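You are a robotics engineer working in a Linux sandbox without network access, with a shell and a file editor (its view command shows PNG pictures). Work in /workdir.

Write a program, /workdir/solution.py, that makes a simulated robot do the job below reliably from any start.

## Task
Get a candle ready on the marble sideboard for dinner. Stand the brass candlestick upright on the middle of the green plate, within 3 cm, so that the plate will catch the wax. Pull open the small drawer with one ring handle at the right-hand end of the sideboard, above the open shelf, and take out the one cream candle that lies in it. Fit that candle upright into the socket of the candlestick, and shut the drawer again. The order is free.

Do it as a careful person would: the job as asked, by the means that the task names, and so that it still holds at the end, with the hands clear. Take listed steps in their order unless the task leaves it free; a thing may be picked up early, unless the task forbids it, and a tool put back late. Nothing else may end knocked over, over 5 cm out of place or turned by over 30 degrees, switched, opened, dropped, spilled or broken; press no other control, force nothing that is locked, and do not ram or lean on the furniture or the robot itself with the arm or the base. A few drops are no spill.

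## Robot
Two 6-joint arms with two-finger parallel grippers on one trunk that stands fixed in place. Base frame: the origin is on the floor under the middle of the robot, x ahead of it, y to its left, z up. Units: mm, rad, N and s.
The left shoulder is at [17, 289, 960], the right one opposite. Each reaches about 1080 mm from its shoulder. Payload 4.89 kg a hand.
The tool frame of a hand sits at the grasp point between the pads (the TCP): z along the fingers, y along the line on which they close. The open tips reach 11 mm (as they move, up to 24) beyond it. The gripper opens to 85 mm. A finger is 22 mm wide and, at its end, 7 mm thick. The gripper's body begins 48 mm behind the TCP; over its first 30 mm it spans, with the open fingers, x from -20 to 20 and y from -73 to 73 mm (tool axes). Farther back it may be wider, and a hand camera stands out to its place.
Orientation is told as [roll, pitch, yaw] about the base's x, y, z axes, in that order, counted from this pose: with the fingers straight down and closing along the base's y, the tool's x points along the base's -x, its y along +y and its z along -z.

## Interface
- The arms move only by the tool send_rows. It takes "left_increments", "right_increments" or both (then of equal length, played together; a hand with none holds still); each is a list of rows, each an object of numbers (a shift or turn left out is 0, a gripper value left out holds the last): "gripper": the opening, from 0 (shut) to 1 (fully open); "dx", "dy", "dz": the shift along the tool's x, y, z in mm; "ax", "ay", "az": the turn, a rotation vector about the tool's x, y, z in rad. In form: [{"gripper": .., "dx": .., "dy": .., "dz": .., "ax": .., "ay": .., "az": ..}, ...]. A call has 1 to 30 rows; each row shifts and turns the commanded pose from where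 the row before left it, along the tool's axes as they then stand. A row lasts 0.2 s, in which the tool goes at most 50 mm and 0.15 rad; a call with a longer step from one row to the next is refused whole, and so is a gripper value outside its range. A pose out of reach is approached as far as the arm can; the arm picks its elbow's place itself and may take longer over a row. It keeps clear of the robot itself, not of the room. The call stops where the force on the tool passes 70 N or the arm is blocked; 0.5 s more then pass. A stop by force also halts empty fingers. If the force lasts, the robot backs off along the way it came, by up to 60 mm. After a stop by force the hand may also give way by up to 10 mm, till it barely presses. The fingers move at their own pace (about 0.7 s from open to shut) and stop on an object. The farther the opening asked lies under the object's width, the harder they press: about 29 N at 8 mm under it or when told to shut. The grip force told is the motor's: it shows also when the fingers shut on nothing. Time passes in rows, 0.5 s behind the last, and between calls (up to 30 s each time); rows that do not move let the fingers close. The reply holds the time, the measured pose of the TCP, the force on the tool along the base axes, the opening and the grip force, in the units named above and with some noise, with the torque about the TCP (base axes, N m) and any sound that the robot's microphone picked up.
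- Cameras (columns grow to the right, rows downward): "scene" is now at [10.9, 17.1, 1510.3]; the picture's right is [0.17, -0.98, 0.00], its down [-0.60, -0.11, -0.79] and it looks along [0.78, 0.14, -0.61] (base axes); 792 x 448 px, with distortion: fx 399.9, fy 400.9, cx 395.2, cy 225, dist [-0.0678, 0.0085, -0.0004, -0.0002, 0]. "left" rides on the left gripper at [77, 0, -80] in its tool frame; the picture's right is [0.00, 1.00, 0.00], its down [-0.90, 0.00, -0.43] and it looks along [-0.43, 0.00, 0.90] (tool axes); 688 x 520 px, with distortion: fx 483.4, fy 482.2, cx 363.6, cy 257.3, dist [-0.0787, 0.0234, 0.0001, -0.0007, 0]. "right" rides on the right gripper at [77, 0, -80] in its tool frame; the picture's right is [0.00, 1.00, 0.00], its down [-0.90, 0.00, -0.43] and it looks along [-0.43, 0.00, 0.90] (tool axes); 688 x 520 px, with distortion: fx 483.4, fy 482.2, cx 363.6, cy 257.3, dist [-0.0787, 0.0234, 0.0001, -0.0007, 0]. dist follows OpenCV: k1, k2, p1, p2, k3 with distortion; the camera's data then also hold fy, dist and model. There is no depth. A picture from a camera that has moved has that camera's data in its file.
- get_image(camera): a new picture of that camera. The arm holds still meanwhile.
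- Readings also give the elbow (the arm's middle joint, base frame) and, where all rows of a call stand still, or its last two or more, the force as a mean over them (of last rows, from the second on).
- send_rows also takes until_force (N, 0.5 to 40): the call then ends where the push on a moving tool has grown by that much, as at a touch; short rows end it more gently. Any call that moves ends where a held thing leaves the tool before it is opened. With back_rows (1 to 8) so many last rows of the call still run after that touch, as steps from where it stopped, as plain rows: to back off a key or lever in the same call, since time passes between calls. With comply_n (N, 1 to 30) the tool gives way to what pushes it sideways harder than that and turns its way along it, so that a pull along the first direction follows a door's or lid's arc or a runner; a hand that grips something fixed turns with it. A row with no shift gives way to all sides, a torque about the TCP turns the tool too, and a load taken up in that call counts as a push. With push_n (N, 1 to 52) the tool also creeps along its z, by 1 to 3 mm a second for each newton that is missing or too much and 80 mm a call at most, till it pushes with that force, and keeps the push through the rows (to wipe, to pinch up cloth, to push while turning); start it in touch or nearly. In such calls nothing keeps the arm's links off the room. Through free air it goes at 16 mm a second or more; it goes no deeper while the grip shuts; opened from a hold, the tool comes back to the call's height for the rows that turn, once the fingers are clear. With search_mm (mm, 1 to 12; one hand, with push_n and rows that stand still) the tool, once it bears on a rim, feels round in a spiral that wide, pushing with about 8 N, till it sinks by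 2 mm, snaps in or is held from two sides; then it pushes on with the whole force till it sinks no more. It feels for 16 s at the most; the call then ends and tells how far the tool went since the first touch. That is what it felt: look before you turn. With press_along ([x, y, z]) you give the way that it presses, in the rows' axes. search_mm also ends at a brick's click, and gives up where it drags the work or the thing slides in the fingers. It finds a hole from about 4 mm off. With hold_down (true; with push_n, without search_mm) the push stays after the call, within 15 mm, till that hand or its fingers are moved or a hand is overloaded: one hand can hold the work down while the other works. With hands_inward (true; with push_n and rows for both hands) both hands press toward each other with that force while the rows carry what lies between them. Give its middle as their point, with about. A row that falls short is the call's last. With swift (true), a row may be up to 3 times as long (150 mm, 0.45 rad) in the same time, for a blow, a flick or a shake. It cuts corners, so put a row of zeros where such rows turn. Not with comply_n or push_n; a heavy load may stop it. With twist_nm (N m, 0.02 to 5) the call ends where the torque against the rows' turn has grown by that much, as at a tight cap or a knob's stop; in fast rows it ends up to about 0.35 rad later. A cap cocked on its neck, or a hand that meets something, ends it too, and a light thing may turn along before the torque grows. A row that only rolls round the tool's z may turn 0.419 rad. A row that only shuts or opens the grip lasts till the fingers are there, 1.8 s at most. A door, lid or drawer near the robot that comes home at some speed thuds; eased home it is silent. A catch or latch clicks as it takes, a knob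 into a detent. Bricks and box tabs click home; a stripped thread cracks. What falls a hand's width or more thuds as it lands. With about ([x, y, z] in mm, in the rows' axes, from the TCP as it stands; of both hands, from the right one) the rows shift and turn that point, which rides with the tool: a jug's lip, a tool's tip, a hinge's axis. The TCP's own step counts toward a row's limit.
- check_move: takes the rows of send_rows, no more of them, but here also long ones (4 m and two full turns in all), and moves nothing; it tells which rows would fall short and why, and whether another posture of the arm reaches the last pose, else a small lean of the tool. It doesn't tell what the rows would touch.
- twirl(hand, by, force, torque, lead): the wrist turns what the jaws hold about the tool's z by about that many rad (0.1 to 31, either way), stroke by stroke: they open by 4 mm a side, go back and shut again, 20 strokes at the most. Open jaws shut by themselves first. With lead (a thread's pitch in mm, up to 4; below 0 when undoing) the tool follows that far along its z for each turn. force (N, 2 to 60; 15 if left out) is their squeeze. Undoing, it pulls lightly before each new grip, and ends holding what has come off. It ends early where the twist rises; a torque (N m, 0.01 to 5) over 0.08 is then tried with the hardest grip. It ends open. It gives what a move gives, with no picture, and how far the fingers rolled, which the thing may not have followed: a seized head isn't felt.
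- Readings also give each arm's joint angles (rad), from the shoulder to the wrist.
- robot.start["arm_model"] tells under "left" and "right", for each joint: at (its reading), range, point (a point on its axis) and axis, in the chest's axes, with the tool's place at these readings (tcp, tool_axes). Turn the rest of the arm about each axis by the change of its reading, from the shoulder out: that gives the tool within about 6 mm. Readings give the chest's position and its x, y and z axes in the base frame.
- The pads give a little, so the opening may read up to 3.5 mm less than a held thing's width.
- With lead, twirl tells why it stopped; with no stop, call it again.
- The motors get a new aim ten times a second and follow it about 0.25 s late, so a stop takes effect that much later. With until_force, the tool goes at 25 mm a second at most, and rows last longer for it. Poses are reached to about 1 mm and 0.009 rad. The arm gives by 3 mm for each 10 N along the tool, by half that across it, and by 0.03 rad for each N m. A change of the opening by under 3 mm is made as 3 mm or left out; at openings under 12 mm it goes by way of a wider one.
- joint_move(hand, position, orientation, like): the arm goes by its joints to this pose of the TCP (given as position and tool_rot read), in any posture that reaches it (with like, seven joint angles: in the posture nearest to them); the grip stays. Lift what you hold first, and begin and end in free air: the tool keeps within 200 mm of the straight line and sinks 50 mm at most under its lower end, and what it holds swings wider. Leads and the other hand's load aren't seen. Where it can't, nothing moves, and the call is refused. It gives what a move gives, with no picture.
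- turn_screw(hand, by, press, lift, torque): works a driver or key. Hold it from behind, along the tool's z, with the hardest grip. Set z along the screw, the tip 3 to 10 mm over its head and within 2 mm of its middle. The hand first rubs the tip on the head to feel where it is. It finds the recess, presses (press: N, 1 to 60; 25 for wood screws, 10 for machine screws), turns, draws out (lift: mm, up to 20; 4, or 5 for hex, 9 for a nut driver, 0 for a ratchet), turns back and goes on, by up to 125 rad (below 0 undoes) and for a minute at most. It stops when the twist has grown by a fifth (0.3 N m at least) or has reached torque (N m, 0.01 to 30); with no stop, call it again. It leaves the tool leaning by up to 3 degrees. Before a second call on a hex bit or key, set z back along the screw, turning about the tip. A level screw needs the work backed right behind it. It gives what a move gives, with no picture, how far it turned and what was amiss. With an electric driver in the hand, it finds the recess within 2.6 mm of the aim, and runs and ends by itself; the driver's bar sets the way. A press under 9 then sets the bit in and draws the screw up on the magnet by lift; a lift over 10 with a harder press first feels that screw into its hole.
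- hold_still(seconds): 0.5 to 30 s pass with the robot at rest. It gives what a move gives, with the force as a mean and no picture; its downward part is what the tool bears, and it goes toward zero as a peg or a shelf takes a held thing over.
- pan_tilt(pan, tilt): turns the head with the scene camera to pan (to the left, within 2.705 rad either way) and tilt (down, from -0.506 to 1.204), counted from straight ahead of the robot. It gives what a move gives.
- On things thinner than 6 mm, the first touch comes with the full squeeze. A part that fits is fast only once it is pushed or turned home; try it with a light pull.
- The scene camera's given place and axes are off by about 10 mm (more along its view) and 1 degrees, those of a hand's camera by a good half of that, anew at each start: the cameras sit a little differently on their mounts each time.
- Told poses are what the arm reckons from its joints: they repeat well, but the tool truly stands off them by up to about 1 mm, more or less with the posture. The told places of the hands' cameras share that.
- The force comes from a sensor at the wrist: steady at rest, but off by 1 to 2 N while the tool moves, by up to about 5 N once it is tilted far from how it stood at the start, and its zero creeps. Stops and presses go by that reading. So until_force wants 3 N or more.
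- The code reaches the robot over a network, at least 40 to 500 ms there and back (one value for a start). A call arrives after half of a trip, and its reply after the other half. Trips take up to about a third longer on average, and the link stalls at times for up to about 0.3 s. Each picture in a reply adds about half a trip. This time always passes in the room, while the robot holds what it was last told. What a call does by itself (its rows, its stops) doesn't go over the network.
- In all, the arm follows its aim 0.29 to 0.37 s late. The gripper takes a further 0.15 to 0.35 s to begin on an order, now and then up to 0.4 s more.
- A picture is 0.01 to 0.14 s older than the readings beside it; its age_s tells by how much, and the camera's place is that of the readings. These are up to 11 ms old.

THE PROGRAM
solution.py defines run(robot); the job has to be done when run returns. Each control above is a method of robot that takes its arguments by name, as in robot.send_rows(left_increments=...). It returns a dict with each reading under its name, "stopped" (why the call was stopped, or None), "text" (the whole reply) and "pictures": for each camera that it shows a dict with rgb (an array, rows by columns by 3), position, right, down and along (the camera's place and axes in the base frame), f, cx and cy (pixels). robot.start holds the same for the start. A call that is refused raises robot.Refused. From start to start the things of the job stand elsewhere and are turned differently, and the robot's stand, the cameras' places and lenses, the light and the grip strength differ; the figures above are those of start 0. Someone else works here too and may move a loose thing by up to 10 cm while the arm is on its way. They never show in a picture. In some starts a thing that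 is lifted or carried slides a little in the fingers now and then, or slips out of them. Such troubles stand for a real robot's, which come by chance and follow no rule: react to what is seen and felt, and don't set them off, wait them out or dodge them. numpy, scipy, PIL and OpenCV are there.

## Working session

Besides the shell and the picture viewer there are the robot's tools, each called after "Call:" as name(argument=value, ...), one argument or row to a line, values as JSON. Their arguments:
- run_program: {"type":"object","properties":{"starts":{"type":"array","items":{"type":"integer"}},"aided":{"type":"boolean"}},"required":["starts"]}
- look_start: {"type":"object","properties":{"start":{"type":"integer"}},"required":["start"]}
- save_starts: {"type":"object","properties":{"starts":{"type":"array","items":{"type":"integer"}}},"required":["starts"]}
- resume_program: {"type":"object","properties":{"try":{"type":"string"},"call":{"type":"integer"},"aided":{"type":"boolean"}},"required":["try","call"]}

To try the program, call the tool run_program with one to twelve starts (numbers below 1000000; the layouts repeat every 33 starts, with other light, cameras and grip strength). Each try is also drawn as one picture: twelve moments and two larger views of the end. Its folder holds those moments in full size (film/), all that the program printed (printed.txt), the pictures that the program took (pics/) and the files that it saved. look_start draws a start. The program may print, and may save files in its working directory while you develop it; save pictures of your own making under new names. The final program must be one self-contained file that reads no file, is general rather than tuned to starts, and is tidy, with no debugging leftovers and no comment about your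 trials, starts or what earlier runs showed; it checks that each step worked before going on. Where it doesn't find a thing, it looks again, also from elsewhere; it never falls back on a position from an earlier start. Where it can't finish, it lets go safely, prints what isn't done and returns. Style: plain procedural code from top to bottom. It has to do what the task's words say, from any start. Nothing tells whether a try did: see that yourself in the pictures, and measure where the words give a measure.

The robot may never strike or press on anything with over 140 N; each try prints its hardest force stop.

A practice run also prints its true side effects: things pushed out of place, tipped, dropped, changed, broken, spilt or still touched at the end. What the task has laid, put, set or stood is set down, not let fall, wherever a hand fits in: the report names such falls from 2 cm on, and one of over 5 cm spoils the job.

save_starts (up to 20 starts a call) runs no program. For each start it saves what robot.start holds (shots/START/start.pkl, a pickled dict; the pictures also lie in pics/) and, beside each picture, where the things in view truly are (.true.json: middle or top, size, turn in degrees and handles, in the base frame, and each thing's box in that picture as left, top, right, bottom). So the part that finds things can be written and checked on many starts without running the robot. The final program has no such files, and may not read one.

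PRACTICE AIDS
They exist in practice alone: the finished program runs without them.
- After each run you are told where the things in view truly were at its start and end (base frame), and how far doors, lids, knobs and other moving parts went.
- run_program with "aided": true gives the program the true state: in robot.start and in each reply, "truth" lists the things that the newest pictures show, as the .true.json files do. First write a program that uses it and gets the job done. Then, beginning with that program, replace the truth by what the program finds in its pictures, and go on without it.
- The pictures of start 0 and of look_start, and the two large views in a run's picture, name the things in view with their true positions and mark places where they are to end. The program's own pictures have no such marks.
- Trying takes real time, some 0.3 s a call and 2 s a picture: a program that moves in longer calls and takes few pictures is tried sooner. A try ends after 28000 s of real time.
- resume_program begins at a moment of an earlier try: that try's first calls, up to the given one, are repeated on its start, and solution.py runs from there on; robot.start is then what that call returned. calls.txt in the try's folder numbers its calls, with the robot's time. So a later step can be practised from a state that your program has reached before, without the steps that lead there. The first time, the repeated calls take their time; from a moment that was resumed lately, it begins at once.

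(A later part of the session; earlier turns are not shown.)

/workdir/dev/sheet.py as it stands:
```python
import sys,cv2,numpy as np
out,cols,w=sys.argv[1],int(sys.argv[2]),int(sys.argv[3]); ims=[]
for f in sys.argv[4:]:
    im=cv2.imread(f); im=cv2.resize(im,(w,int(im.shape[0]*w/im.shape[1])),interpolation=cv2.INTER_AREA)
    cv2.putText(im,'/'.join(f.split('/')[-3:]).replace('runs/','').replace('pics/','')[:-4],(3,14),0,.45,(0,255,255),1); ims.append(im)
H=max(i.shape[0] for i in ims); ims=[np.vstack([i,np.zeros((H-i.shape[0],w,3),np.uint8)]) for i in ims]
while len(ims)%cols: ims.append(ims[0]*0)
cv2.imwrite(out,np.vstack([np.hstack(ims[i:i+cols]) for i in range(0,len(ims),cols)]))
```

Call:
run_program(
  starts=[1,15],
  aided=true,
)

```text
start 1: the program crashed; ended at 125 s after 67 calls; force stops 0; side effects: spare candle is still touched; picture: runs/008_start1/film.png
truly, at the start (base frame, mm): candle drawer middle [934.0, -195.0, 818.0], slid to 0.0 (shut 0.0, open 400.0); brass candlestick middle [850.0, 416.0, 1006.0], turned -58.0 degrees; side plate top [854.0, 72.0, 936.0], turned -117.0 degrees; candlestick socket top [850.0, 416.0, 1050.0], turned -58.0 degrees
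truly, at the end (base frame, mm): candle drawer middle [549.0, -195.0, 818.0], slid to 385.2 (shut 0.0, open 400.0); brass candlestick middle [854.0, 72.0, 1012.0], turned -89.0 degrees; side plate top [854.0, 72.0, 936.0], turned -117.0 degrees; spare candle middle [477.0, -233.0, 1027.0], turned -94.0 degrees; candlestick socket top [854.0, 72.0, 1056.0], turned -89.0 degrees; candle drawer ring middle [316.0, -195.0, 833.0], turned to 2.5 degrees (shut 0.0, open 120.0); drawer key middle [715.0, 540.0, 842.0], turned to -0.0 degrees (shut 0.0, open 90.0); silver drawer ring middle [702.0, 265.0, 832.0], turned to 0.0 degrees (shut 0.0, open 120.0)
truly, parts that move: candle drawer slides from 0 (shut) to 400 (open) mm: 0 at the start, 0 to 385.3 on the way, 385.2 at the end; candle drawer ring turns from 0 (shut) to 120 (open) degrees: 0 at the start, 0 to 75.5 on the way, 2.5 at the end; silver drawer ring turns from 0 (shut) to 120 (open) degrees: 0 at the start, 0 to 0 on the way, 0 at the end; drawer key turns from 0 (shut) to 90 (open) degrees: -0 at the start, -0 to -0 on the way, -0 at the end; silver drawer slides from 0 (shut) to 400 (open) mm: 0 at the start, 0 to 0 on the way, 0 at the end
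Traceback (most recent call last):
  File "solution.py", line 455, in run
    _LOG = _Logged(robot); t = _time.process_time(); _run(_LOG); log('cpu', _time.process_time() - t)
                                                     ~~~~^^^^^^
  File "solution.py", line 368, in run
    try: job(robot)
         ~~~^^^^^^^
  File "solution.py", line 416, in job
    R2=tops(h)[0][1]; p2=stick+(STICK_HEIGHT+CANDLE_MIDDLE+40)*UP-R2@off
       ~~~~~~~^^^
IndexError: list index out of range

start 15: the program ran to its end; ended at 132 s after 79 calls; force stops 0; side effects: candlestick tipped; candlestick on the floor; side plate was pushed out of place; candlestick was dropped, not set down; picture: runs/008_start15/film.png
truly, at the start (base frame, mm): candle drawer middle [833.0, 629.0, 818.0], slid to 0.0 (shut 0.0, open 400.0); brass candlestick middle [415.0, 809.0, 1006.0], turned 3.0 degrees; side plate top [746.0, 630.0, 936.0], turned -98.0 degrees; candlestick socket top [415.0, 809.0, 1050.0], turned 3.0 degrees
truly, at the end (base frame, mm): candle drawer middle [563.0, 358.0, 818.0], slid to 382.4 (shut 0.0, open 400.0); side plate top [870.0, 563.0, 936.0], turned -71.0 degrees; spare candle middle [615.0, 358.0, 807.0], turned -44.0 degrees
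truly, parts that move: candle drawer slides from 0 (shut) to 400 (open) mm: 0 at the start, 0 to 382.5 on the way, 382.4 at the end; candle drawer ring turns from 0 (shut) to 120 (open) degrees: 0 at the start, 0 to 75.4 on the way, 2.5 at the end; silver drawer ring turns from 0 (shut) to 120 (open) degrees: 0 at the start, 0 to 0 on the way, 0 at the end; drawer key turns from 0 (shut) to 90 (open) degrees: -0 at the start, -0 to -0 on the way, -0 at the end; silver drawer slides from 0 (shut) to 400 (open) mm: 0 at the start, 0 to 0 on the way, 0 at the end
SLIP candle stopped in row 9 (left hand): the held thing left the tool; the commanded pose is now the measured one {'name': 'spare candle', 'centre': [615.0, 358.0, 807.0], 'size': [27.0, 27.0, 356.0], 'yaw': -44.0, 'tilt': 91, 'foot_top_z': [790.0, 823.0]}
{'name': 'spare candle', 'centre': [615.0, 358.0, 807.0], 'size': [27.0, 27.0, 356.0], 'yaw': -44.0, 'tilt': 91, 'foot_top_z': [790.0, 823.0]}
```

```bash
cd /workdir/runs; cut -c1-230 008_start15/log.txt | sed 's/job>//' | sed -n '8,62p'; echo; cut -c1-200 008_start1/log.txt | tail -12
```

```text
6 view_from>travel t16 l [355.8, 858.9, 1212.2] F[0.0, 0.0, -0.1] M[0.02, -0.01, 0.0] op85.2/0.0  
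   # view left 400 65 45.0
7 view_from>snap PIC left
8 view_from>travel t18 l [320.0, 677.6, 1177.7] F[-0.4, -0.3, 0.5] M[0.03, -0.04, -0.02] op85.2/0.0  
   # view left 400 50 54.35
9 view_from>snap PIC left
10 park>travel t21 l [504.2, 509.6, 1152.6] F[-1.0, -0.3, -0.2] M[0.03, -0.17, -0.05] op85.2/0.1  
   # hands ['left']
11 carry>travel t23 l [311.5, 660.7, 1143.5] F[-0.7, -2.6, 0.0] M[0.32, -0.1, 0.04] op85.2/0.0  
12 carry>snap PIC left
13 carry>move t25 l [361.0, 731.3, 1075.8] F[-1.1, -3.2, -0.4] M[0.38, -0.17, 0.06] op85.2/0.1  
14 carry>snap PIC left
15 carry>move t27 l [388.2, 770.3, 1039.8] F[-0.9, -3.3, 0.0] M[0.36, -0.14, 0.08] op85.2/0.0  
16 carry>snap PIC left
17 carry>move t29 l [415.2, 809.5, 1002.3] F[-1.5, -3.2, 0.3] M[0.32, -0.17, 0.01] op85.2/0.0  
18 carry>snap PIC left
19 carry>rest t30 l [415.0, 809.5, 1002.2] F[-1.5, -3.1, -0.1] M[0.35, -0.19, 0.01] op85.2/0.0 {'seconds': 0.5} left_mean force: [-1.59, -3.22, 0.03] right_mean force: [-0.1, 0.4, -0.6]
20 carry>set_fingers t32 l [415.2, 809.4, 1002.3] F[-0.4, -2.7, -0.1] M[0.53, -0.34, 0.03] op26.4/31.8  left_mean force: [-1.23, -3.37, 0.22] right_mean force: [-0.08, 0.46, -0.63]
21 carry>snap PIC left
22 carry>shift>move t34 l [415.2, 809.7, 1037.2] F[-1.4, -3.2, -6.0] M[0.49, -0.2, 0.06] op26.8/31.7  
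23 carry>rest t36 l [415.0, 809.6, 1037.2] F[-1.1, -3.3, -6.4] M[0.47, -0.2, 0.06] op26.8/31.6 {'seconds': 0.5} left_mean force: [-1.13, -3.18, -6.37] right_mean force: [0.27, 0.35, -0.67]
24 carry>snap PIC left
   # {'name': 'brass candlestick', 'centre': [418.0, 814.0, 1015.0], 'size': [108.0, 105.0, 152.0], 'yaw': 4.0, 'tilt': 10, 'foot_top_z': [926.0, 1103.0]}
25 carry>move t40 l [746.1, 629.2, 1037.6] F[-2.0, -2.8, -8.3] M[0.4, -0.19, 0.14] op26.8/31.9  
26 carry>snap PIC left
27 carry>snap PIC scene
   # {'name': 'brass candlestick', 'centre': [751.0, 632.0, 1015.0], 'size': [108.0, 105.0, 152.0], 'yaw': -27.0, 'tilt': 11, 'foot_top_z': [926.0, 1104.0]} {'name': 'side plate', 'top': [867.0, 574.0, 938.0], 'size': [117.0, 117.
28 carry>shift>move t42 l [742.4, 627.7, 1035.5] F[-7.8, -5.6, 19.2] M[0.63, -0.72, 0.16] op26.8/31.9  
29 carry>move t43 l [743.1, 628.7, 1035.4] F[-2.1, -3.4, -3.9] M[0.28, -0.21, 0.08] op26.8/31.8 {'until_force': 4} stopped in row 3 (left hand): the force on the tool changed by as much as was asked; the commanded pose now lie
30 carry>rest t44 l [743.0, 628.6, 1035.4] F[-1.9, -3.5, -4.4] M[0.37, -0.24, 0.15] op26.8/31.6 {'seconds': 0.5} left_mean force: [-2.17, -3.33, -4.45] right_mean force: [0.54, -0.25, -0.66]
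31 carry>set_fingers t46 l [743.2, 629.0, 1032.8] F[-1.6, -3.1, -7.9] M[0.67, -0.31, 0.18] op84.8/0.1  left_mean force: [-2.07, -2.83, -6.16] right_mean force: [0.53, -0.18, -0.63]
32 carry>shift>move t48 l [599.9, 563.4, 1156.6] F[-1.3, -2.7, -7.2] M[0.63, -0.25, 0.14] op84.8/0.1  
33 carry>snap PIC left
   # {'name': 'brass candlestick', 'centre': [602.0, 532.0, 1137.0], 'size': [108.0, 105.0, 152.0], 'yaw': 15.0, 'tilt': 17, 'foot_top_z': [1045.0, 1230.0]}
34 view_from>travel t50 l [760.5, 543.6, 1181.7] F[-0.7, -0.5, 0.0] M[0.07, -0.1, 0.01] op85.2/0.2  heard: thud
   # view left 320 50 10.01
35 view_from>snap PIC left
36 park>travel t54 l [504.2, 509.5, 1152.1] F[-0.8, -0.9, 0.5] M[0.14, -0.12, -0.01] op85.2/0.1  heard: thud
37 travel t56 l [527.8, 322.4, 1031.5] F[-1.2, -1.3, -0.1] M[0.19, -0.18, -0.03] op85.2/0.1  
38 snap PIC left
39 move t58 l [620.0, 414.5, 861.0] F[-0.9, -3.7, -0.8] M[0.41, -0.21, 0.17] op85.2/0.0  
40 snap PIC left
41 job t60 l [660.0, 455.5, 837.7] F[-1.5, -3.4, -1.4] M[0.44, -0.3, 0.08] op75.1/0.1  
42 set_fingers t62 l [660.4, 454.9, 836.8] F[-0.2, -4.2, -1.1] M[0.13, -0.52, -0.62] op55.6/31.7  left_mean force: [-0.37, -4.82, -0.87] right_mean force: [0.19, 0.39, -1.62]
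43 job t64 l [643.6, 438.2, 854.2] F[2.7, -4.2, -3.4] M[0.33, -0.23, -0.37] op55.6/31.6  
44 job t70 l [377.7, 172.0, 863.8] F[2.6, 2.3, 3.4] M[-0.07, -0.36, 0.19] op55.6/32.2  
45 set_fingers t72 l [377.4, 171.9, 863.1] F[0.0, -0.7, 0.4] M[0.1, 0.0, 0.02] op75.1/0.2  left_mean force: [-0.01, -0.52, 0.48] right_mean force: [0.49, 0.38, -1.72]
46 shift>move t74 l [376.7, 171.7, 1022.9] F[-1.3, -0.9, 0.1] M[0.13, -0.18, -0.03] op75.1/0.0  
47 park>travel t77 l [504.0, 509.5, 1152.3] F[-1.6, -0.8, 0.0] M[0.13, -0.24, -0.01] op75.1/0.0  
   # left [30, 40, 50, -60]
48 travel t80 l [548.9, 344.2, 1060.8] F[-0.2, 0.0, 0.1] M[0.01, -0.03, -0.01] op85.2/0.0  
49 snap PIC left
50 move t81 l [623.0, 362.8, 915.4] F[-1.1, -0.9, 0.4] M[0.11, -0.17, -0.02] op49.9/0.0  
51 snap PIC left
   # {'name': 'spare candle', 'centre': [621.0, 361.0, 806.0], 'size': [27.0, 27.0, 356.0], 'yaw': -45.0, 'tilt': 91, 'foot_top_z': [788.0, 825.0]}

57 job>move t108 r [614.5, -233.3, 836.4] F[0.7, -0.2, 0.8] M[0.02, 0.12, 0.04] op50.0/0.1  
58 job>move t111 r [614.9, -233.5, 817.7] F[0.5, -0.5, 1.6] M[0.03, 0.12, 0.03] op50.0/0.2 {'until_force': 4} stopped in row 9 (right hand): the force on the tool changed by as much as was asked; the 
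59 job>rest t112 r [614.8, -233.5, 817.8] F[0.6, -0.1, 1.4] M[-0.01, 0.12, 0.02] op50.0/0.1 {'seconds': 0.5} left_mean force: [-0.26, -0.24, -0.35] right_mean force: [0.86, -0.33, 1.08]
60 job>shift>move t113 r [614.7, -233.4, 822.2] F[0.6, -0.1, 0.6] M[0.02, 0.1, 0.02] op50.0/0.1  
61 job>snap PIC right
62 job>set_fingers t116 r [614.8, -233.4, 822.2] F[0.9, -0.3, 0.4] M[0.03, -0.01, 0.0] op23.4/34.3  left_mean force: [-0.26, -0.19, -0.3] right_mean force: [0.75, -0.28, 0.53]
63 job>snap PIC right
64 job t121 r [504.4, -233.4, 905.1] F[0.6, 0.2, -1.0] M[-0.01, 0.06, -0.02] op23.4/34.3  
65 job>rest t122 r [504.5, -233.4, 905.5] F[0.7, 0.4, -0.9] M[-0.05, 0.07, -0.01] op23.4/34.5 {'seconds': 0.5} left_mean force: [-0.27, -0.15, 0.29] right_mean force: [0.7, 0.2, -1.13]
66 job>snap PIC right
   # {'name': 'spare candle', 'centre': [478.0, -233.0, 897.0], 'size': [27.0, 27.0, 356.0], 'yaw': -94.0, 'tilt': 75, 'foot_top_z': [834.0, 959.0]}
67 job>shift>move t125 r [503.8, -233.8, 1036.0] F[0.0, 0.4, -1.9] M[-0.04, -0.04, -0.02] op23.4/34.7  
```

```bash
cd /workdir/runs; grep -n "carry\|brass\|moved" 008_start1/log.txt | cut -c1-190 | sed 's/job>//' | tail -22; sed -n '63,72p' 008_start15/log.txt | cut -c1-200; cd ../dev; R=../runs/008_start15/pics; python3 sheet.py s.png 3 560 $R/018_left.png $R/021_left.png $R/024_left.png $R/026_left.png $R/027_scene.png $R/033_left.png
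```

```text
26:20 carry>carry>move t37 l [878.7, 460.7, 1040.3] F[-0.3, -2.3, 0.6] M[0.13, 0.09, 0.32] op85.0/0.0  
27:21 carry>carry>snap PIC left
28:22 carry>carry>move t39 l [925.5, 469.4, 1002.6] F[0.1, -2.5, 0.3] M[0.16, 0.08, 0.34] op85.0/0.1  
29:23 carry>carry>snap PIC left
30:24 carry>carry>rest t41 l [925.1, 469.7, 1002.7] F[0.0, -2.4, 0.3] M[0.15, 0.08, 0.33] op85.0/0.0 {'seconds': 0.5} left_mean force: [-0.12, -2.46, 0.38] right_mean force: [0.87, -0.24
31:25 carry>carry>set_fingers t44 l [925.1, 469.9, 1002.7] F[0.0, -1.8, 1.1] M[0.3, 0.07, 0.41] op25.5/34.9  left_mean force: [-0.06, -2.19, 0.46] right_mean force: [0.9, -0.23, 0.76]
32:26 carry>carry>snap PIC left
33:27 carry>carry>shift>move t46 l [925.4, 470.1, 1036.9] F[0.6, -1.9, -5.7] M[0.11, 0.15, 0.27] op25.5/34.5  
34:28 carry>carry>rest t48 l [925.4, 470.0, 1037.0] F[0.4, -2.0, -5.5] M[0.1, 0.15, 0.27] op25.5/35.1 {'seconds': 0.5} left_mean force: [0.45, -2.0, -5.51] right_mean force: [0.96, -0.31
35:29 carry>carry>snap PIC left
36:   # {'name': 'brass candlestick', 'centre': [925.0, 470.0, 1041.0], 'size': [108.0, 105.0, 152.0], 'yaw': -62.0, 'tilt': 0, 'foot_top_z': [964.0, 1117.0]}
37:30 carry>carry>move t53 l [854.3, 72.1, 1038.2] F[0.5, -2.0, -6.7] M[0.1, 0.03, 0.23] op25.5/34.9  
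38:31 carry>carry>snap PIC left
39:32 carry>carry>snap PIC scene
40:   # {'name': 'brass candlestick', 'centre': [854.0, 73.0, 1042.0], 'size': [108.0, 105.0, 152.0], 'yaw': -89.0, 'tilt': 0, 'foot_top_z': [966.0, 1118.0]} {'name': 'side plate', 'top': [8
41:33 carry>carry>shift>move t55 l [854.5, 72.4, 1020.6] F[0.2, -1.9, -6.1] M[0.1, 0.06, 0.25] op25.5/34.8  
42:34 carry>carry>move t58 l [854.0, 72.1, 1008.8] F[-0.1, -1.4, -3.1] M[0.04, 0.09, 0.27] op25.5/34.6 {'until_force': 4} stopped in row 9 (left hand): the force on the tool changed by a
43:35 carry>carry>rest t60 l [854.1, 72.0, 1008.8] F[-0.3, -1.4, -4.2] M[0.02, 0.1, 0.2] op25.5/35.3 {'seconds': 0.5} left_mean force: [-0.37, -1.39, -4.04] right_mean force: [1.13, -0.1
44:36 carry>carry>set_fingers t62 l [854.3, 72.0, 1008.9] F[0.0, -2.4, -0.4] M[0.13, -0.01, 0.3] op85.0/0.1  left_mean force: [-0.1, -2.05, -1.11] right_mean force: [1.17, -0.16, 0.54]
45:37 carry>carry>shift>move t64 l [702.3, 116.4, 1131.7] F[0.3, -1.7, -0.5] M[0.09, 0.0, 0.21] op85.0/0.0  
46:38 carry>carry>snap PIC left
47:   # {'name': 'brass candlestick', 'centre': [854.0, 72.0, 1012.0], 'size': [108.0, 105.0, 152.0], 'yaw': -89.0, 'tilt': 0, 'foot_top_z': [936.0, 1088.0]}
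52 job>move t83 l [637.2, 376.4, 835.1] F[-0.3, -0.8, 0.3] M[0.13, -0.07, 0.01] op49.9/0.1  
53 job>move t85 l [637.2, 376.5, 818.2] F[-1.2, -0.9, 1.2] M[0.1, -0.14, -0.02] op49.9/0.5 {'until_force': 4} stopped in row 8 (left hand): the force on the tool changed by as much as was asked; the c
54 job>rest t86 l [637.2, 376.5, 818.3] F[-1.0, -0.7, 1.0] M[0.09, -0.12, -0.01] op49.9/0.1 {'seconds': 0.5} left_mean force: [-0.97, -0.64, 0.79] right_mean force: [0.76, 0.16, -1.03]
55 job>shift>move t87 l [637.0, 376.5, 822.6] F[-1.5, -0.6, 0.0] M[0.11, -0.21, -0.04] op49.9/0.0  
56 job>snap PIC left
57 job>set_fingers t89 l [637.1, 376.5, 822.7] F[-1.1, -0.7, 0.3] M[0.03, -0.09, -0.08] op23.6/31.5  left_mean force: [-1.21, -0.84, 0.03] right_mean force: [0.74, 0.21, -1.06]
58 job>snap PIC left
59 job t92 l [626.3, 365.6, 879.9] F[0.0, 0.4, -0.5] M[-0.04, 0.02, -0.01] op0.0/25.8  stopped in row 9 (left hand): the held thing left the tool; the commanded pose is now the measured one
60 job>rest t93 l [626.3, 365.5, 880.0] F[-0.4, 0.2, -0.5] M[-0.01, -0.03, -0.01] op0.0/25.8 {'seconds': 0.5} left_mean force: [-0.25, 0.41, -0.44] right_mean force: [0.63, 0.15, -1.24]
61 job>snap PIC left[ WARN:0@0.068] global loadsave.cpp:275 findDecoder imread_('../runs/008_start15/pics/021_left.png'): can't open/read file: check file path/integrity
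Traceback (most recent call last):
  File "/workdir/dev/sheet.py", line 4, in <module>
    im=cv2.imread(f); im=cv2.resize(im,(w,int(im.shape[0]*w/im.shape[1])),interpolation=cv2.INTER_AREA)
                                              ^^^^^^^^
AttributeError: 'NoneType' object has no attribute 'shape'
```

View /workdir/dev/s.png

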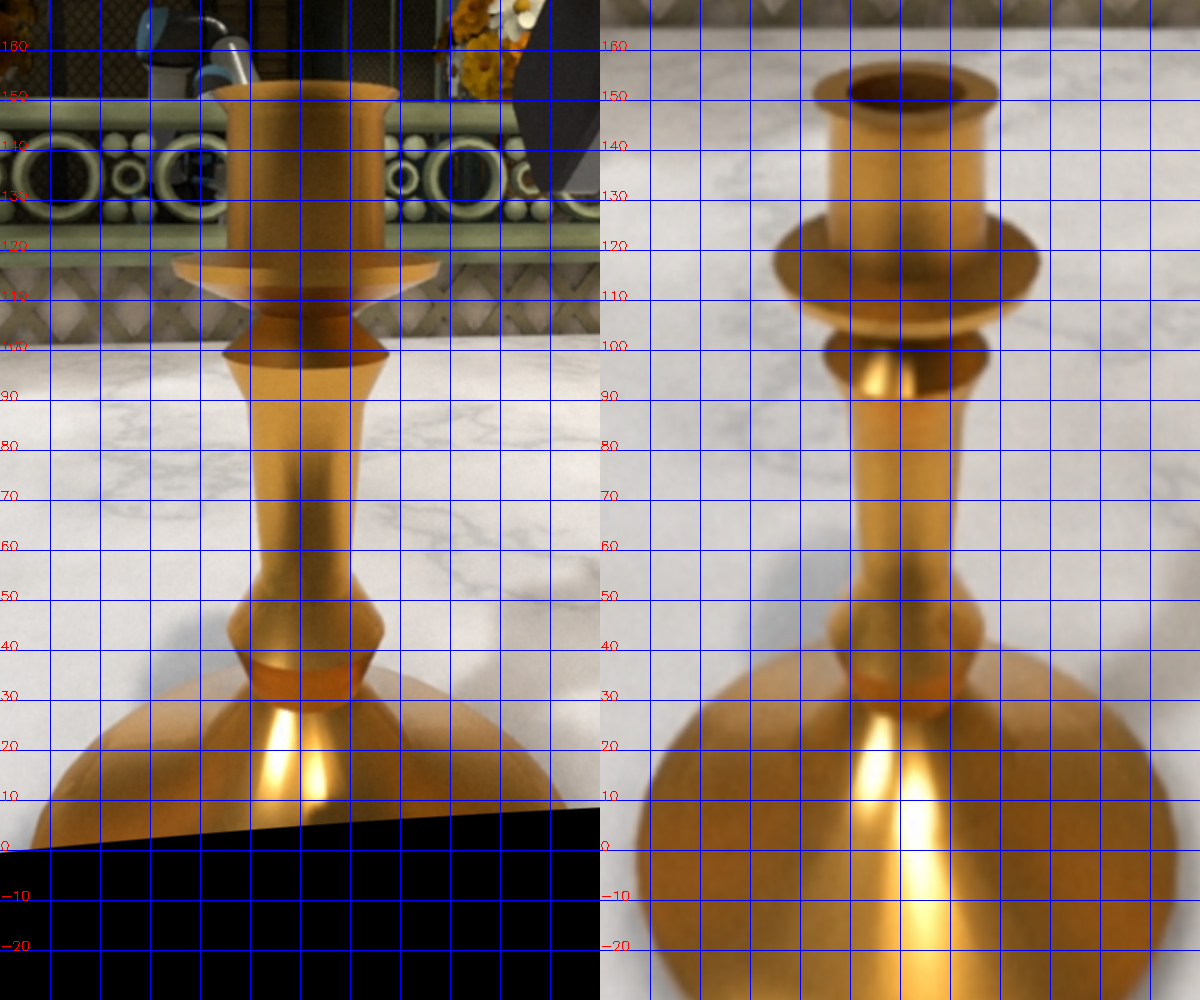

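```bash
cd /workdir; ls; ls dev; ls runs; wc -l dev/*.py; cat dev/p1_motion.py
```

```text
dev
pics
runs
shots
solution.py
start0
b1r.png
b2r.png
base.py
devlog.py
e1.py
e2.py
e3.py
e4.py
k1.py
k2.py
kin.py
m2.py
m3.py
meas.py
p1_motion.py
s.png
s2.png
sheet.py
sheet0.png
sheet1.png
sheet2.png
t1.py
t2.py
vis.py
002_start1
004_start1
005_start1
006_start1
007_start0
007_start15
007_start16
007_start18
007_start2
007_start21
007_start3
007_start6
008_start1
008_start15
   64 dev/base.py
   28 dev/devlog.py
   15 dev/e1.py
   23 dev/e2.py
   23 dev/e3.py
   97 dev/e4.py
   15 dev/k1.py
    8 dev/k2.py
   89 dev/kin.py
   18 dev/m2.py
   18 dev/m3.py
   31 dev/meas.py
  330 dev/p1_motion.py
    8 dev/sheet.py
    8 dev/t1.py
   14 dev/t2.py
   66 dev/vis.py
  855 total
"""Stand the candlestick on the plate, fetch the candle from the drawer, fit it and shut the drawer."""
from itertools import product
from types import SimpleNamespace as Record

import cv2
import numpy as np
from scipy.ndimage import gaussian_filter1d, map_coordinates
from scipy.spatial.transform import Rotation

deg = np.radians
UP = np.array([0., 0., 1.])

# The robot (mm).
SIDE = {"left": -1., "right": 1.}
OTHER = {"left": "right", "right": "left"}
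FINGERS_DOWN = np.diag([-1., 1., -1.])
UPPER_ARM, FOREARM, WRIST_SHIFT, WRIST_LINK, HAND_LENGTH = 425., 392., 134., 100., 242.
WIDE_OPEN = 85.
CAMERA_AT = np.array([77., 0., -80.])
CAMERA_AXES = np.array([[0., -.9012, -.4334], [1., 0., 0.], [0., -.4334, .9012]])
HAND_BALLS = np.array([[0, 0, -275, 45], [0, 0, -235, 48], [0, 0, -190, 45], [0, 0, -150, 43], [0, 0, -110, 43],
                       [0, 45, -70, 30], [0, -45, -70, 30], [0, 0, -70, 30], [77, 0, -88, 27], [45, 0, -105, 27],
                       [0, 50, -30, 20], [0, -50, -30, 20], [0, 46, 3, 14], [0, -46, 3, 14]], float)

# The sizes of the things (mm). Round things are given as (height, radius) along their axis.
TOP = 930.
SLAB = 28.
RING_HEIGHT, RING_RADIUS, RING_TUBE = 832., 24.5, 3.3
DRAWER_HALF_WIDTH, DRAWER_FLOOR, DRAWER_RIM, DRAWER_PULL = 170., 793., 880., 385.
PLATE_RADIUS, PLATE_RIM, PLATE_FLOOR = 99.5, 19., 6.
STICK = np.array([[0, 53], [5, 53], [11, 41], [20, 22], [33, 10.5], [44, 15.5], [55, 9], [90, 11.5], [99, 16.5],
                  [108, 10], [114, 25], [118, 26.5], [118.1, 15.7], [147, 15.7], [152, 18.5]])
STICK_HEIGHT, STICK_STEM, SOCKET_DEPTH = 152., 72., 30.
CANDLE = np.array([[0, 11], [26, 11], [32, 13], [80, 13], [310, 10], [340, 3]], float)
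CANDLE_LENGTH, CANDLE_MIDDLE = 356., 155.


class Trouble(Exception):
    """A step that could not be done."""


# ---------------------------------------------------------------- geometry

def unit(v):
    v = np.asarray(v, float)
    return v / np.maximum(np.linalg.norm(v, axis=-1, keepdims=True), 1e-12)


def length(v):
    return float(np.linalg.norm(v))


def flat(v):
    return np.asarray(v) * [1., 1., 0.]


def level(heading):
    return np.array([np.cos(heading), np.sin(heading), 0.])


def heading_of(v):
    return float(np.arctan2(v[1], v[0]))


def turn(vector):
    return Rotation.from_rotvec(vector).as_matrix()


def turn_vector(R):
    return Rotation.from_matrix(R).as_rotvec()


def turn_between(a, b):
    axis = np.cross(a, b)
    return turn(unit(axis) * np.arctan2(length(axis), a @ b))


def hand_axes(heading, pitch):
    """Tool axes for fingers that point along heading and pitch below level, closing sideways."""
    z = level(heading) * np.cos(pitch) - UP * np.sin(pitch)
    y = np.cross(UP, level(heading))
    return np.column_stack([np.cross(y, z), y, z])


def camera_pose(target, heading, pitch, distance):
    """The tool pose at which the hand's camera looks at target along heading and pitch below level."""
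    R = hand_axes(heading, pitch + np.arcsin(-CAMERA_AXES[0, 2]))
    return target - R @ (CAMERA_AXES[:, 2] * distance + CAMERA_AT), R


# ---------------------------------------------------------------- the arms and the room

def joints_for(bot, hand, p, R):
    """Joint angles, elbow up, for one or many tool poses; NaN where they are out of reach."""
    s, p = SIDE[hand], np.atleast_2d(p)
    R = np.broadcast_to(R, (len(p), 3, 3))
    z = R[:, :, 2]
    wrist = p - HAND_LENGTH * z - bot.base[hand]
    with np.errstate(invalid="ignore"):
        swing = np.arctan2(wrist[:, 1], wrist[:, 0]) - np.arcsin(s * WRIST_SHIFT / np.hypot(wrist[:, 0], wrist[:, 1]))
        out = np.stack([np.cos(swing), np.sin(swing), 0 * swing], 1)
        bend = np.arccos(np.clip(s * (z * np.cross(UP, out)).sum(1), -1, 1))
        droop = np.arctan2(-(z * out).sum(1), -z[:, 2])
        link = out * np.cos(droop)[:, None] - UP * np.sin(droop)[:, None]
        end = wrist - WRIST_LINK * link
        far, high = (end * out).sum(1), end[:, 2]
        elbow = np.arccos((far ** 2 + high ** 2 - UPPER_ARM ** 2 - FOREARM ** 2) / (2 * UPPER_ARM * FOREARM))
        lean = np.arctan2(far, high) - np.arctan2(FOREARM * np.sin(elbow), UPPER_ARM + FOREARM * np.cos(elbow))
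        roll = s * np.arctan2((link * R[:, :, 1]).sum(1), -(link * R[:, :, 0]).sum(1))
    return np.stack([s * swing, lean, elbow, lean + elbow - droop, bend, roll], 1)


def arm_chain(bot, hand, q):
    """Tool places, tool axes and the corners of the arm for rows of joint angles."""
    s, q = SIDE[hand], np.atleast_2d(q)
    swing, lean, elbow, wrist, bend, roll = q.T[:, :, None]
    out = np.concatenate([np.cos(swing), s * np.sin(swing), 0 * swing], 1)
    inward = s * np.cross(UP, out)
    droop = lean + elbow - wrist
    upper = UPPER_ARM * (out * np.sin(lean) + UP * np.cos(lean))
    fore = FOREARM * (out * np.sin(lean + elbow) + UP * np.cos(lean + elbow))
    link = out * np.cos(droop) - UP * np.sin(droop)
    z = inward * np.cos(bend) - (UP * np.cos(droop) + out * np.sin(droop)) * np.sin(bend)
    x = -link * np.cos(roll) - s * np.cross(z, link) * np.sin(roll)
    shift = WRIST_SHIFT * inward
    corners = bot.base[hand] + np.stack([shift, shift + upper, upper, upper + fore, upper + fore + shift,
                                         upper + fore + shift + WRIST_LINK * link], 1)
    return corners[:, -1] + HAND_LENGTH * z, np.stack([x, np.cross(z, x), z], 2), corners


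def arm_balls(bot, hand, q):
    """Balls (middles, radii) that cover the arm, the hand and its load; the first nine are the upper arm."""
    p, R, corners = arm_chain(bot, hand, q)
    middles, radii = [], []
    for i, (count, first, last) in enumerate([(7, 65, 60), (2, 65, 65), (7, 58, 42), (3, 48, 45), (2, 45, 45)]):
        t = np.linspace(0, 1, count)[None, :, None]
        middles.append(corners[:, i, None] * (1 - t) + corners[:, i + 1, None] * t)
        radii.append(np.linspace(first, last, count))
    carried = np.vstack([HAND_BALLS, bot.load[hand]])
    middles.append(p[:, None] + np.einsum("nij,kj->nki", R, carried[:, :3]))
    return np.concatenate(middles, 1), np.concatenate(radii + [carried[:, 3]])


def box_distance(P, low, high):
    beyond = np.maximum(np.array(low) - P, P - np.array(high))
    return np.linalg.norm(np.maximum(beyond, 0), axis=-1) + np.minimum(beyond.max(-1), 0)


def post_distance(P, foot, radius, low, high):
    beyond = np.stack([np.linalg.norm((P - foot)[..., :2], axis=-1) - radius,
                       np.maximum(low - P[..., 2], P[..., 2] - high)], -1)
    return np.linalg.norm(np.maximum(beyond, 0), axis=-1) + np.minimum(beyond.max(-1), 0)


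def room_distance(bot, P, ignore=()):
    """How far points are from the furniture, the things on it and the robot's trunk."""
    gaps = [box_distance(P, (-130, -560, 730), (185, 560, 800)), post_distance(P, np.zeros(3), 110, 0, 800),
            post_distance(P, np.array([-90., 0, 0]), 30, 0, 1450), post_distance(P, np.array([-80., 0, 0]), 135, 1420, 1600)]
    if bot.board is not None:
        local = (P - bot.board.origin) @ bot.board.axes
        gaps += [box_distance(local, (0, -200, 0), (600, 3000, TOP)), 540 - local[..., 0],
                 box_distance(local, (-500, -1200, 0), (600, -420, 1000))]
        if bot.drawer_out > 5 and "drawer" not in ignore:
            gaps.append(box_distance(local, (-bot.drawer_out, -DRAWER_HALF_WIDTH, 775), (0, DRAWER_HALF_WIDTH, DRAWER_RIM)))
    gaps += [post_distance(P, *post) for name, posts in bot.things.items() if name not in ignore for post in posts]
    return np.min(gaps, 0)


def clearance(bot, hand, q, ignore=()):
    """The least gap round the arm for rows of joint angles; far below 0 where the joints can't take them."""
    q = np.atleast_2d(q)
    usable = ((q > bot.limits[hand][:, 0]) & (q < bot.limits[hand][:, 1])).all(1)
    P, radii = arm_balls(bot, hand, np.nan_to_num(q))
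    gap = (room_distance(bot, P, ignore) - radii).min(1)
    others, other_radii = arm_balls(bot, OTHER[hand], joints(bot, OTHER[hand]))
    between = np.linalg.norm(P[:, :, None] - others[0], axis=-1) - radii[:, None] - other_radii
    own = np.linalg.norm(P[:, 17:, None] - P[:, None, :7], axis=-1) - radii[17:, None] - radii[:7]
    plinth = post_distance(P[:, 13:], bot.base[hand], 80, 800, 1030) - radii[13:]
    wrist_out = np.linalg.norm((P[:, 20] - bot.base[hand])[:, :2], axis=1) - WRIST_SHIFT - 20
    gap = np.min([gap, between.min((1, 2)) - 15, own.min((1, 2)) + 15, plinth.min(1), wrist_out], 0)
    return np.where(usable, gap, -1000.)


def joint_path(a, b):
    return np.linspace(a, b, int(np.abs(b - a).max() / .05) + 2)


def plan(bot, hand, goal):
    """Joint angles along a free way to goal: straight if that is free, else by one or two places between."""
    here = joints(bot, hand)
    here = np.clip(here, bot.limits[hand][:, 0] + 1e-3, bot.limits[hand][:, 1] - 1e-3)
    ends = np.array([here, goal])
    end_gaps = clearance(bot, hand, ends)

    def free(a, b):
        path = joint_path(a, b)
        away = np.abs(path[:, None] - ends).max(2)
        needed = np.minimum(30., (end_gaps - 4 + 60 * away).min(1))
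        return all((clearance(bot, hand, path[k::4]) >= needed[k::4]).all() for k in range(min(4, len(path))))

    if free(here, goal):
        return joint_path(here, goal)
    chance = np.random.default_rng(0)
    between = here + (goal - here) * chance.random((1500, 1))
    between += chance.normal(size=between.shape) * chance.uniform(.1, .7, (len(between), 1))
    between = between[clearance(bot, hand, between) > 45]
    between = between[np.argsort(np.linalg.norm(between - here, axis=1) + np.linalg.norm(between - goal, axis=1))]
    reached, reaching = [], []
    for via in between[:250]:
        first, last = free(here, via), free(via, goal)
        if first and last:
            return np.vstack([joint_path(here, via), joint_path(via, goal)[1:]])
        reached += [via] * first
        reaching += [via] * last
    for a, b in product(reached[:15], reaching[:15]):
        if free(a, b):
            return np.vstack([joint_path(here, a), joint_path(a, b)[1:], joint_path(b, goal)[1:]])
    return None


# ---------------------------------------------------------------- moving

def connect(robot):
    """Everything that the program knows about the robot and the room."""
    start = robot.start
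    bot = Record(robot=robot, now=dict(start), aim={}, base={}, limits={}, mount={}, load={}, things={},
                 board=None, drawer_out=0.)
    for hand in SIDE:
        model = start["arm_model"][hand]
        bot.base[hand] = np.array(start["chest position"]) + np.array(model["point"][0]) @ np.array(start["chest axes"])
        limits = np.delete(np.array(model["range"]), 2, 0) + [.04, -.04]
        limits[2, 0], limits[4] = .2, (.3, 2.8)
        bot.limits[hand] = limits
        bot.aim[hand] = pose(bot, hand)
        bot.load[hand] = np.zeros((0, 4))
    return bot


def pose(bot, hand):
    return (np.array(bot.now[hand + "_position"], float),
            Rotation.from_euler("xyz", bot.now[hand + "_tool_rot"]).as_matrix() @ FINGERS_DOWN)


def joints(bot, hand):
    return np.delete(np.array(bot.now[hand + "_joint angles"], float), 2)


def opening(bot, hand):
    return bot.now[hand + "_opening"]


def force(bot, hand):
    return np.array(bot.now[hand + "_ft_force"], float)


def send(bot, hand, rows, **options):
    reply = bot.robot.send_rows(**{hand + "_increments": rows}, **options)
    bot.now.update(reply)
    return reply["stopped"]


def follow(bot, hand, poses, step=45., spin=.14, width=None, **options):
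    """Move the tool along straight lines through poses. Returns why it stopped early, or None."""
    (p0, R0), rows, aims = bot.aim[hand], [], []
    for p1, R1 in poses:
        twist = turn_vector(R0.T @ R1)
        count = max(1, int(np.ceil(max(length(p1 - p0) / step, length(twist) / spin))))
        for i in range(count):
            shift = (R0 @ turn(twist * i / count)).T @ (p1 - p0)
            rows.append(dict(zip(("dx", "dy", "dz", "ax", "ay", "az"), (np.r_[shift, twist] / count).tolist())))
            aims.append((p0 + (p1 - p0) * (i + 1) / count, R0 @ turn(twist * (i + 1) / count)))
        p0, R0 = p1, R1
    if width is not None:
        rows[0]["gripper"] = width / WIDE_OPEN
    for first in range(0, len(rows), 30):
        stopped = send(bot, hand, rows[first:first + 30], **options)
        p, R = bot.aim[hand] = aims[first:first + 30][-1]
        reached, axes = pose(bot, hand)
        if stopped or length(reached - p) > 6 or length(turn_vector(R.T @ axes)) > .04:
            bot.aim[hand] = reached, axes
        if stopped or length(reached - p) > 15:
            return stopped or "fell short"
    return None


def move(bot, hand, p, R=None, **options):
    return follow(bot, hand, [(p, bot.aim[hand][1] if R is None else R)], **options)


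def shift(bot, hand, by, **options):
    return move(bot, hand, bot.aim[hand][0] + by, **options)


def set_fingers(bot, hand, width):
    send(bot, hand, [{"gripper": width / WIDE_OPEN}])
    return opening(bot, hand)


def rest(bot, seconds=.5):
    bot.now.update(bot.robot.hold_still(seconds=seconds))


def travel(bot, hand, p, R, step=45., spin=.14, **options):
    """Go to a pose by a planned free way. Returns why it didn't get there, or None."""
    goal = joints_for(bot, hand, p, R)[0]
    path = plan(bot, hand, goal) if clearance(bot, hand, goal)[0] > -100 else None
    if path is None:
        return "no free way"
    places, axes, _ = arm_chain(bot, hand, path)
    poses, last = [], 0
    for i in range(1, len(path) - 1):
        if length(places[i + 1] - places[last]) > step or length(turn_vector(axes[last].T @ axes[i + 1])) > spin:
            poses.append((places[i], axes[i]))
            last = i
    return follow(bot, hand, poses + [(p, R)], step, spin, **options)


def line_clearance(bot, hand, poses, ignore=()):
    """The least gap along straight lines through poses."""
    places, axes = [poses[0][0]], [poses[0][1]]
    for (p0, R0), (p1, R1) in zip(poses, poses[1:]):
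        twist = turn_vector(R0.T @ R1)
        for t in np.linspace(0, 1, int(max(length(p1 - p0) / 25, length(twist) / .1)) + 2)[1:]:
            places.append(p0 + (p1 - p0) * t)
            axes.append(R0 @ turn(twist * t))
    q = joints_for(bot, hand, np.array(places), np.array(axes))
    if len(q) > 1 and not np.abs(np.diff(q, axis=0)).max() < .6:
        return -1000.
    return float(clearance(bot, hand, q, ignore).min())
```

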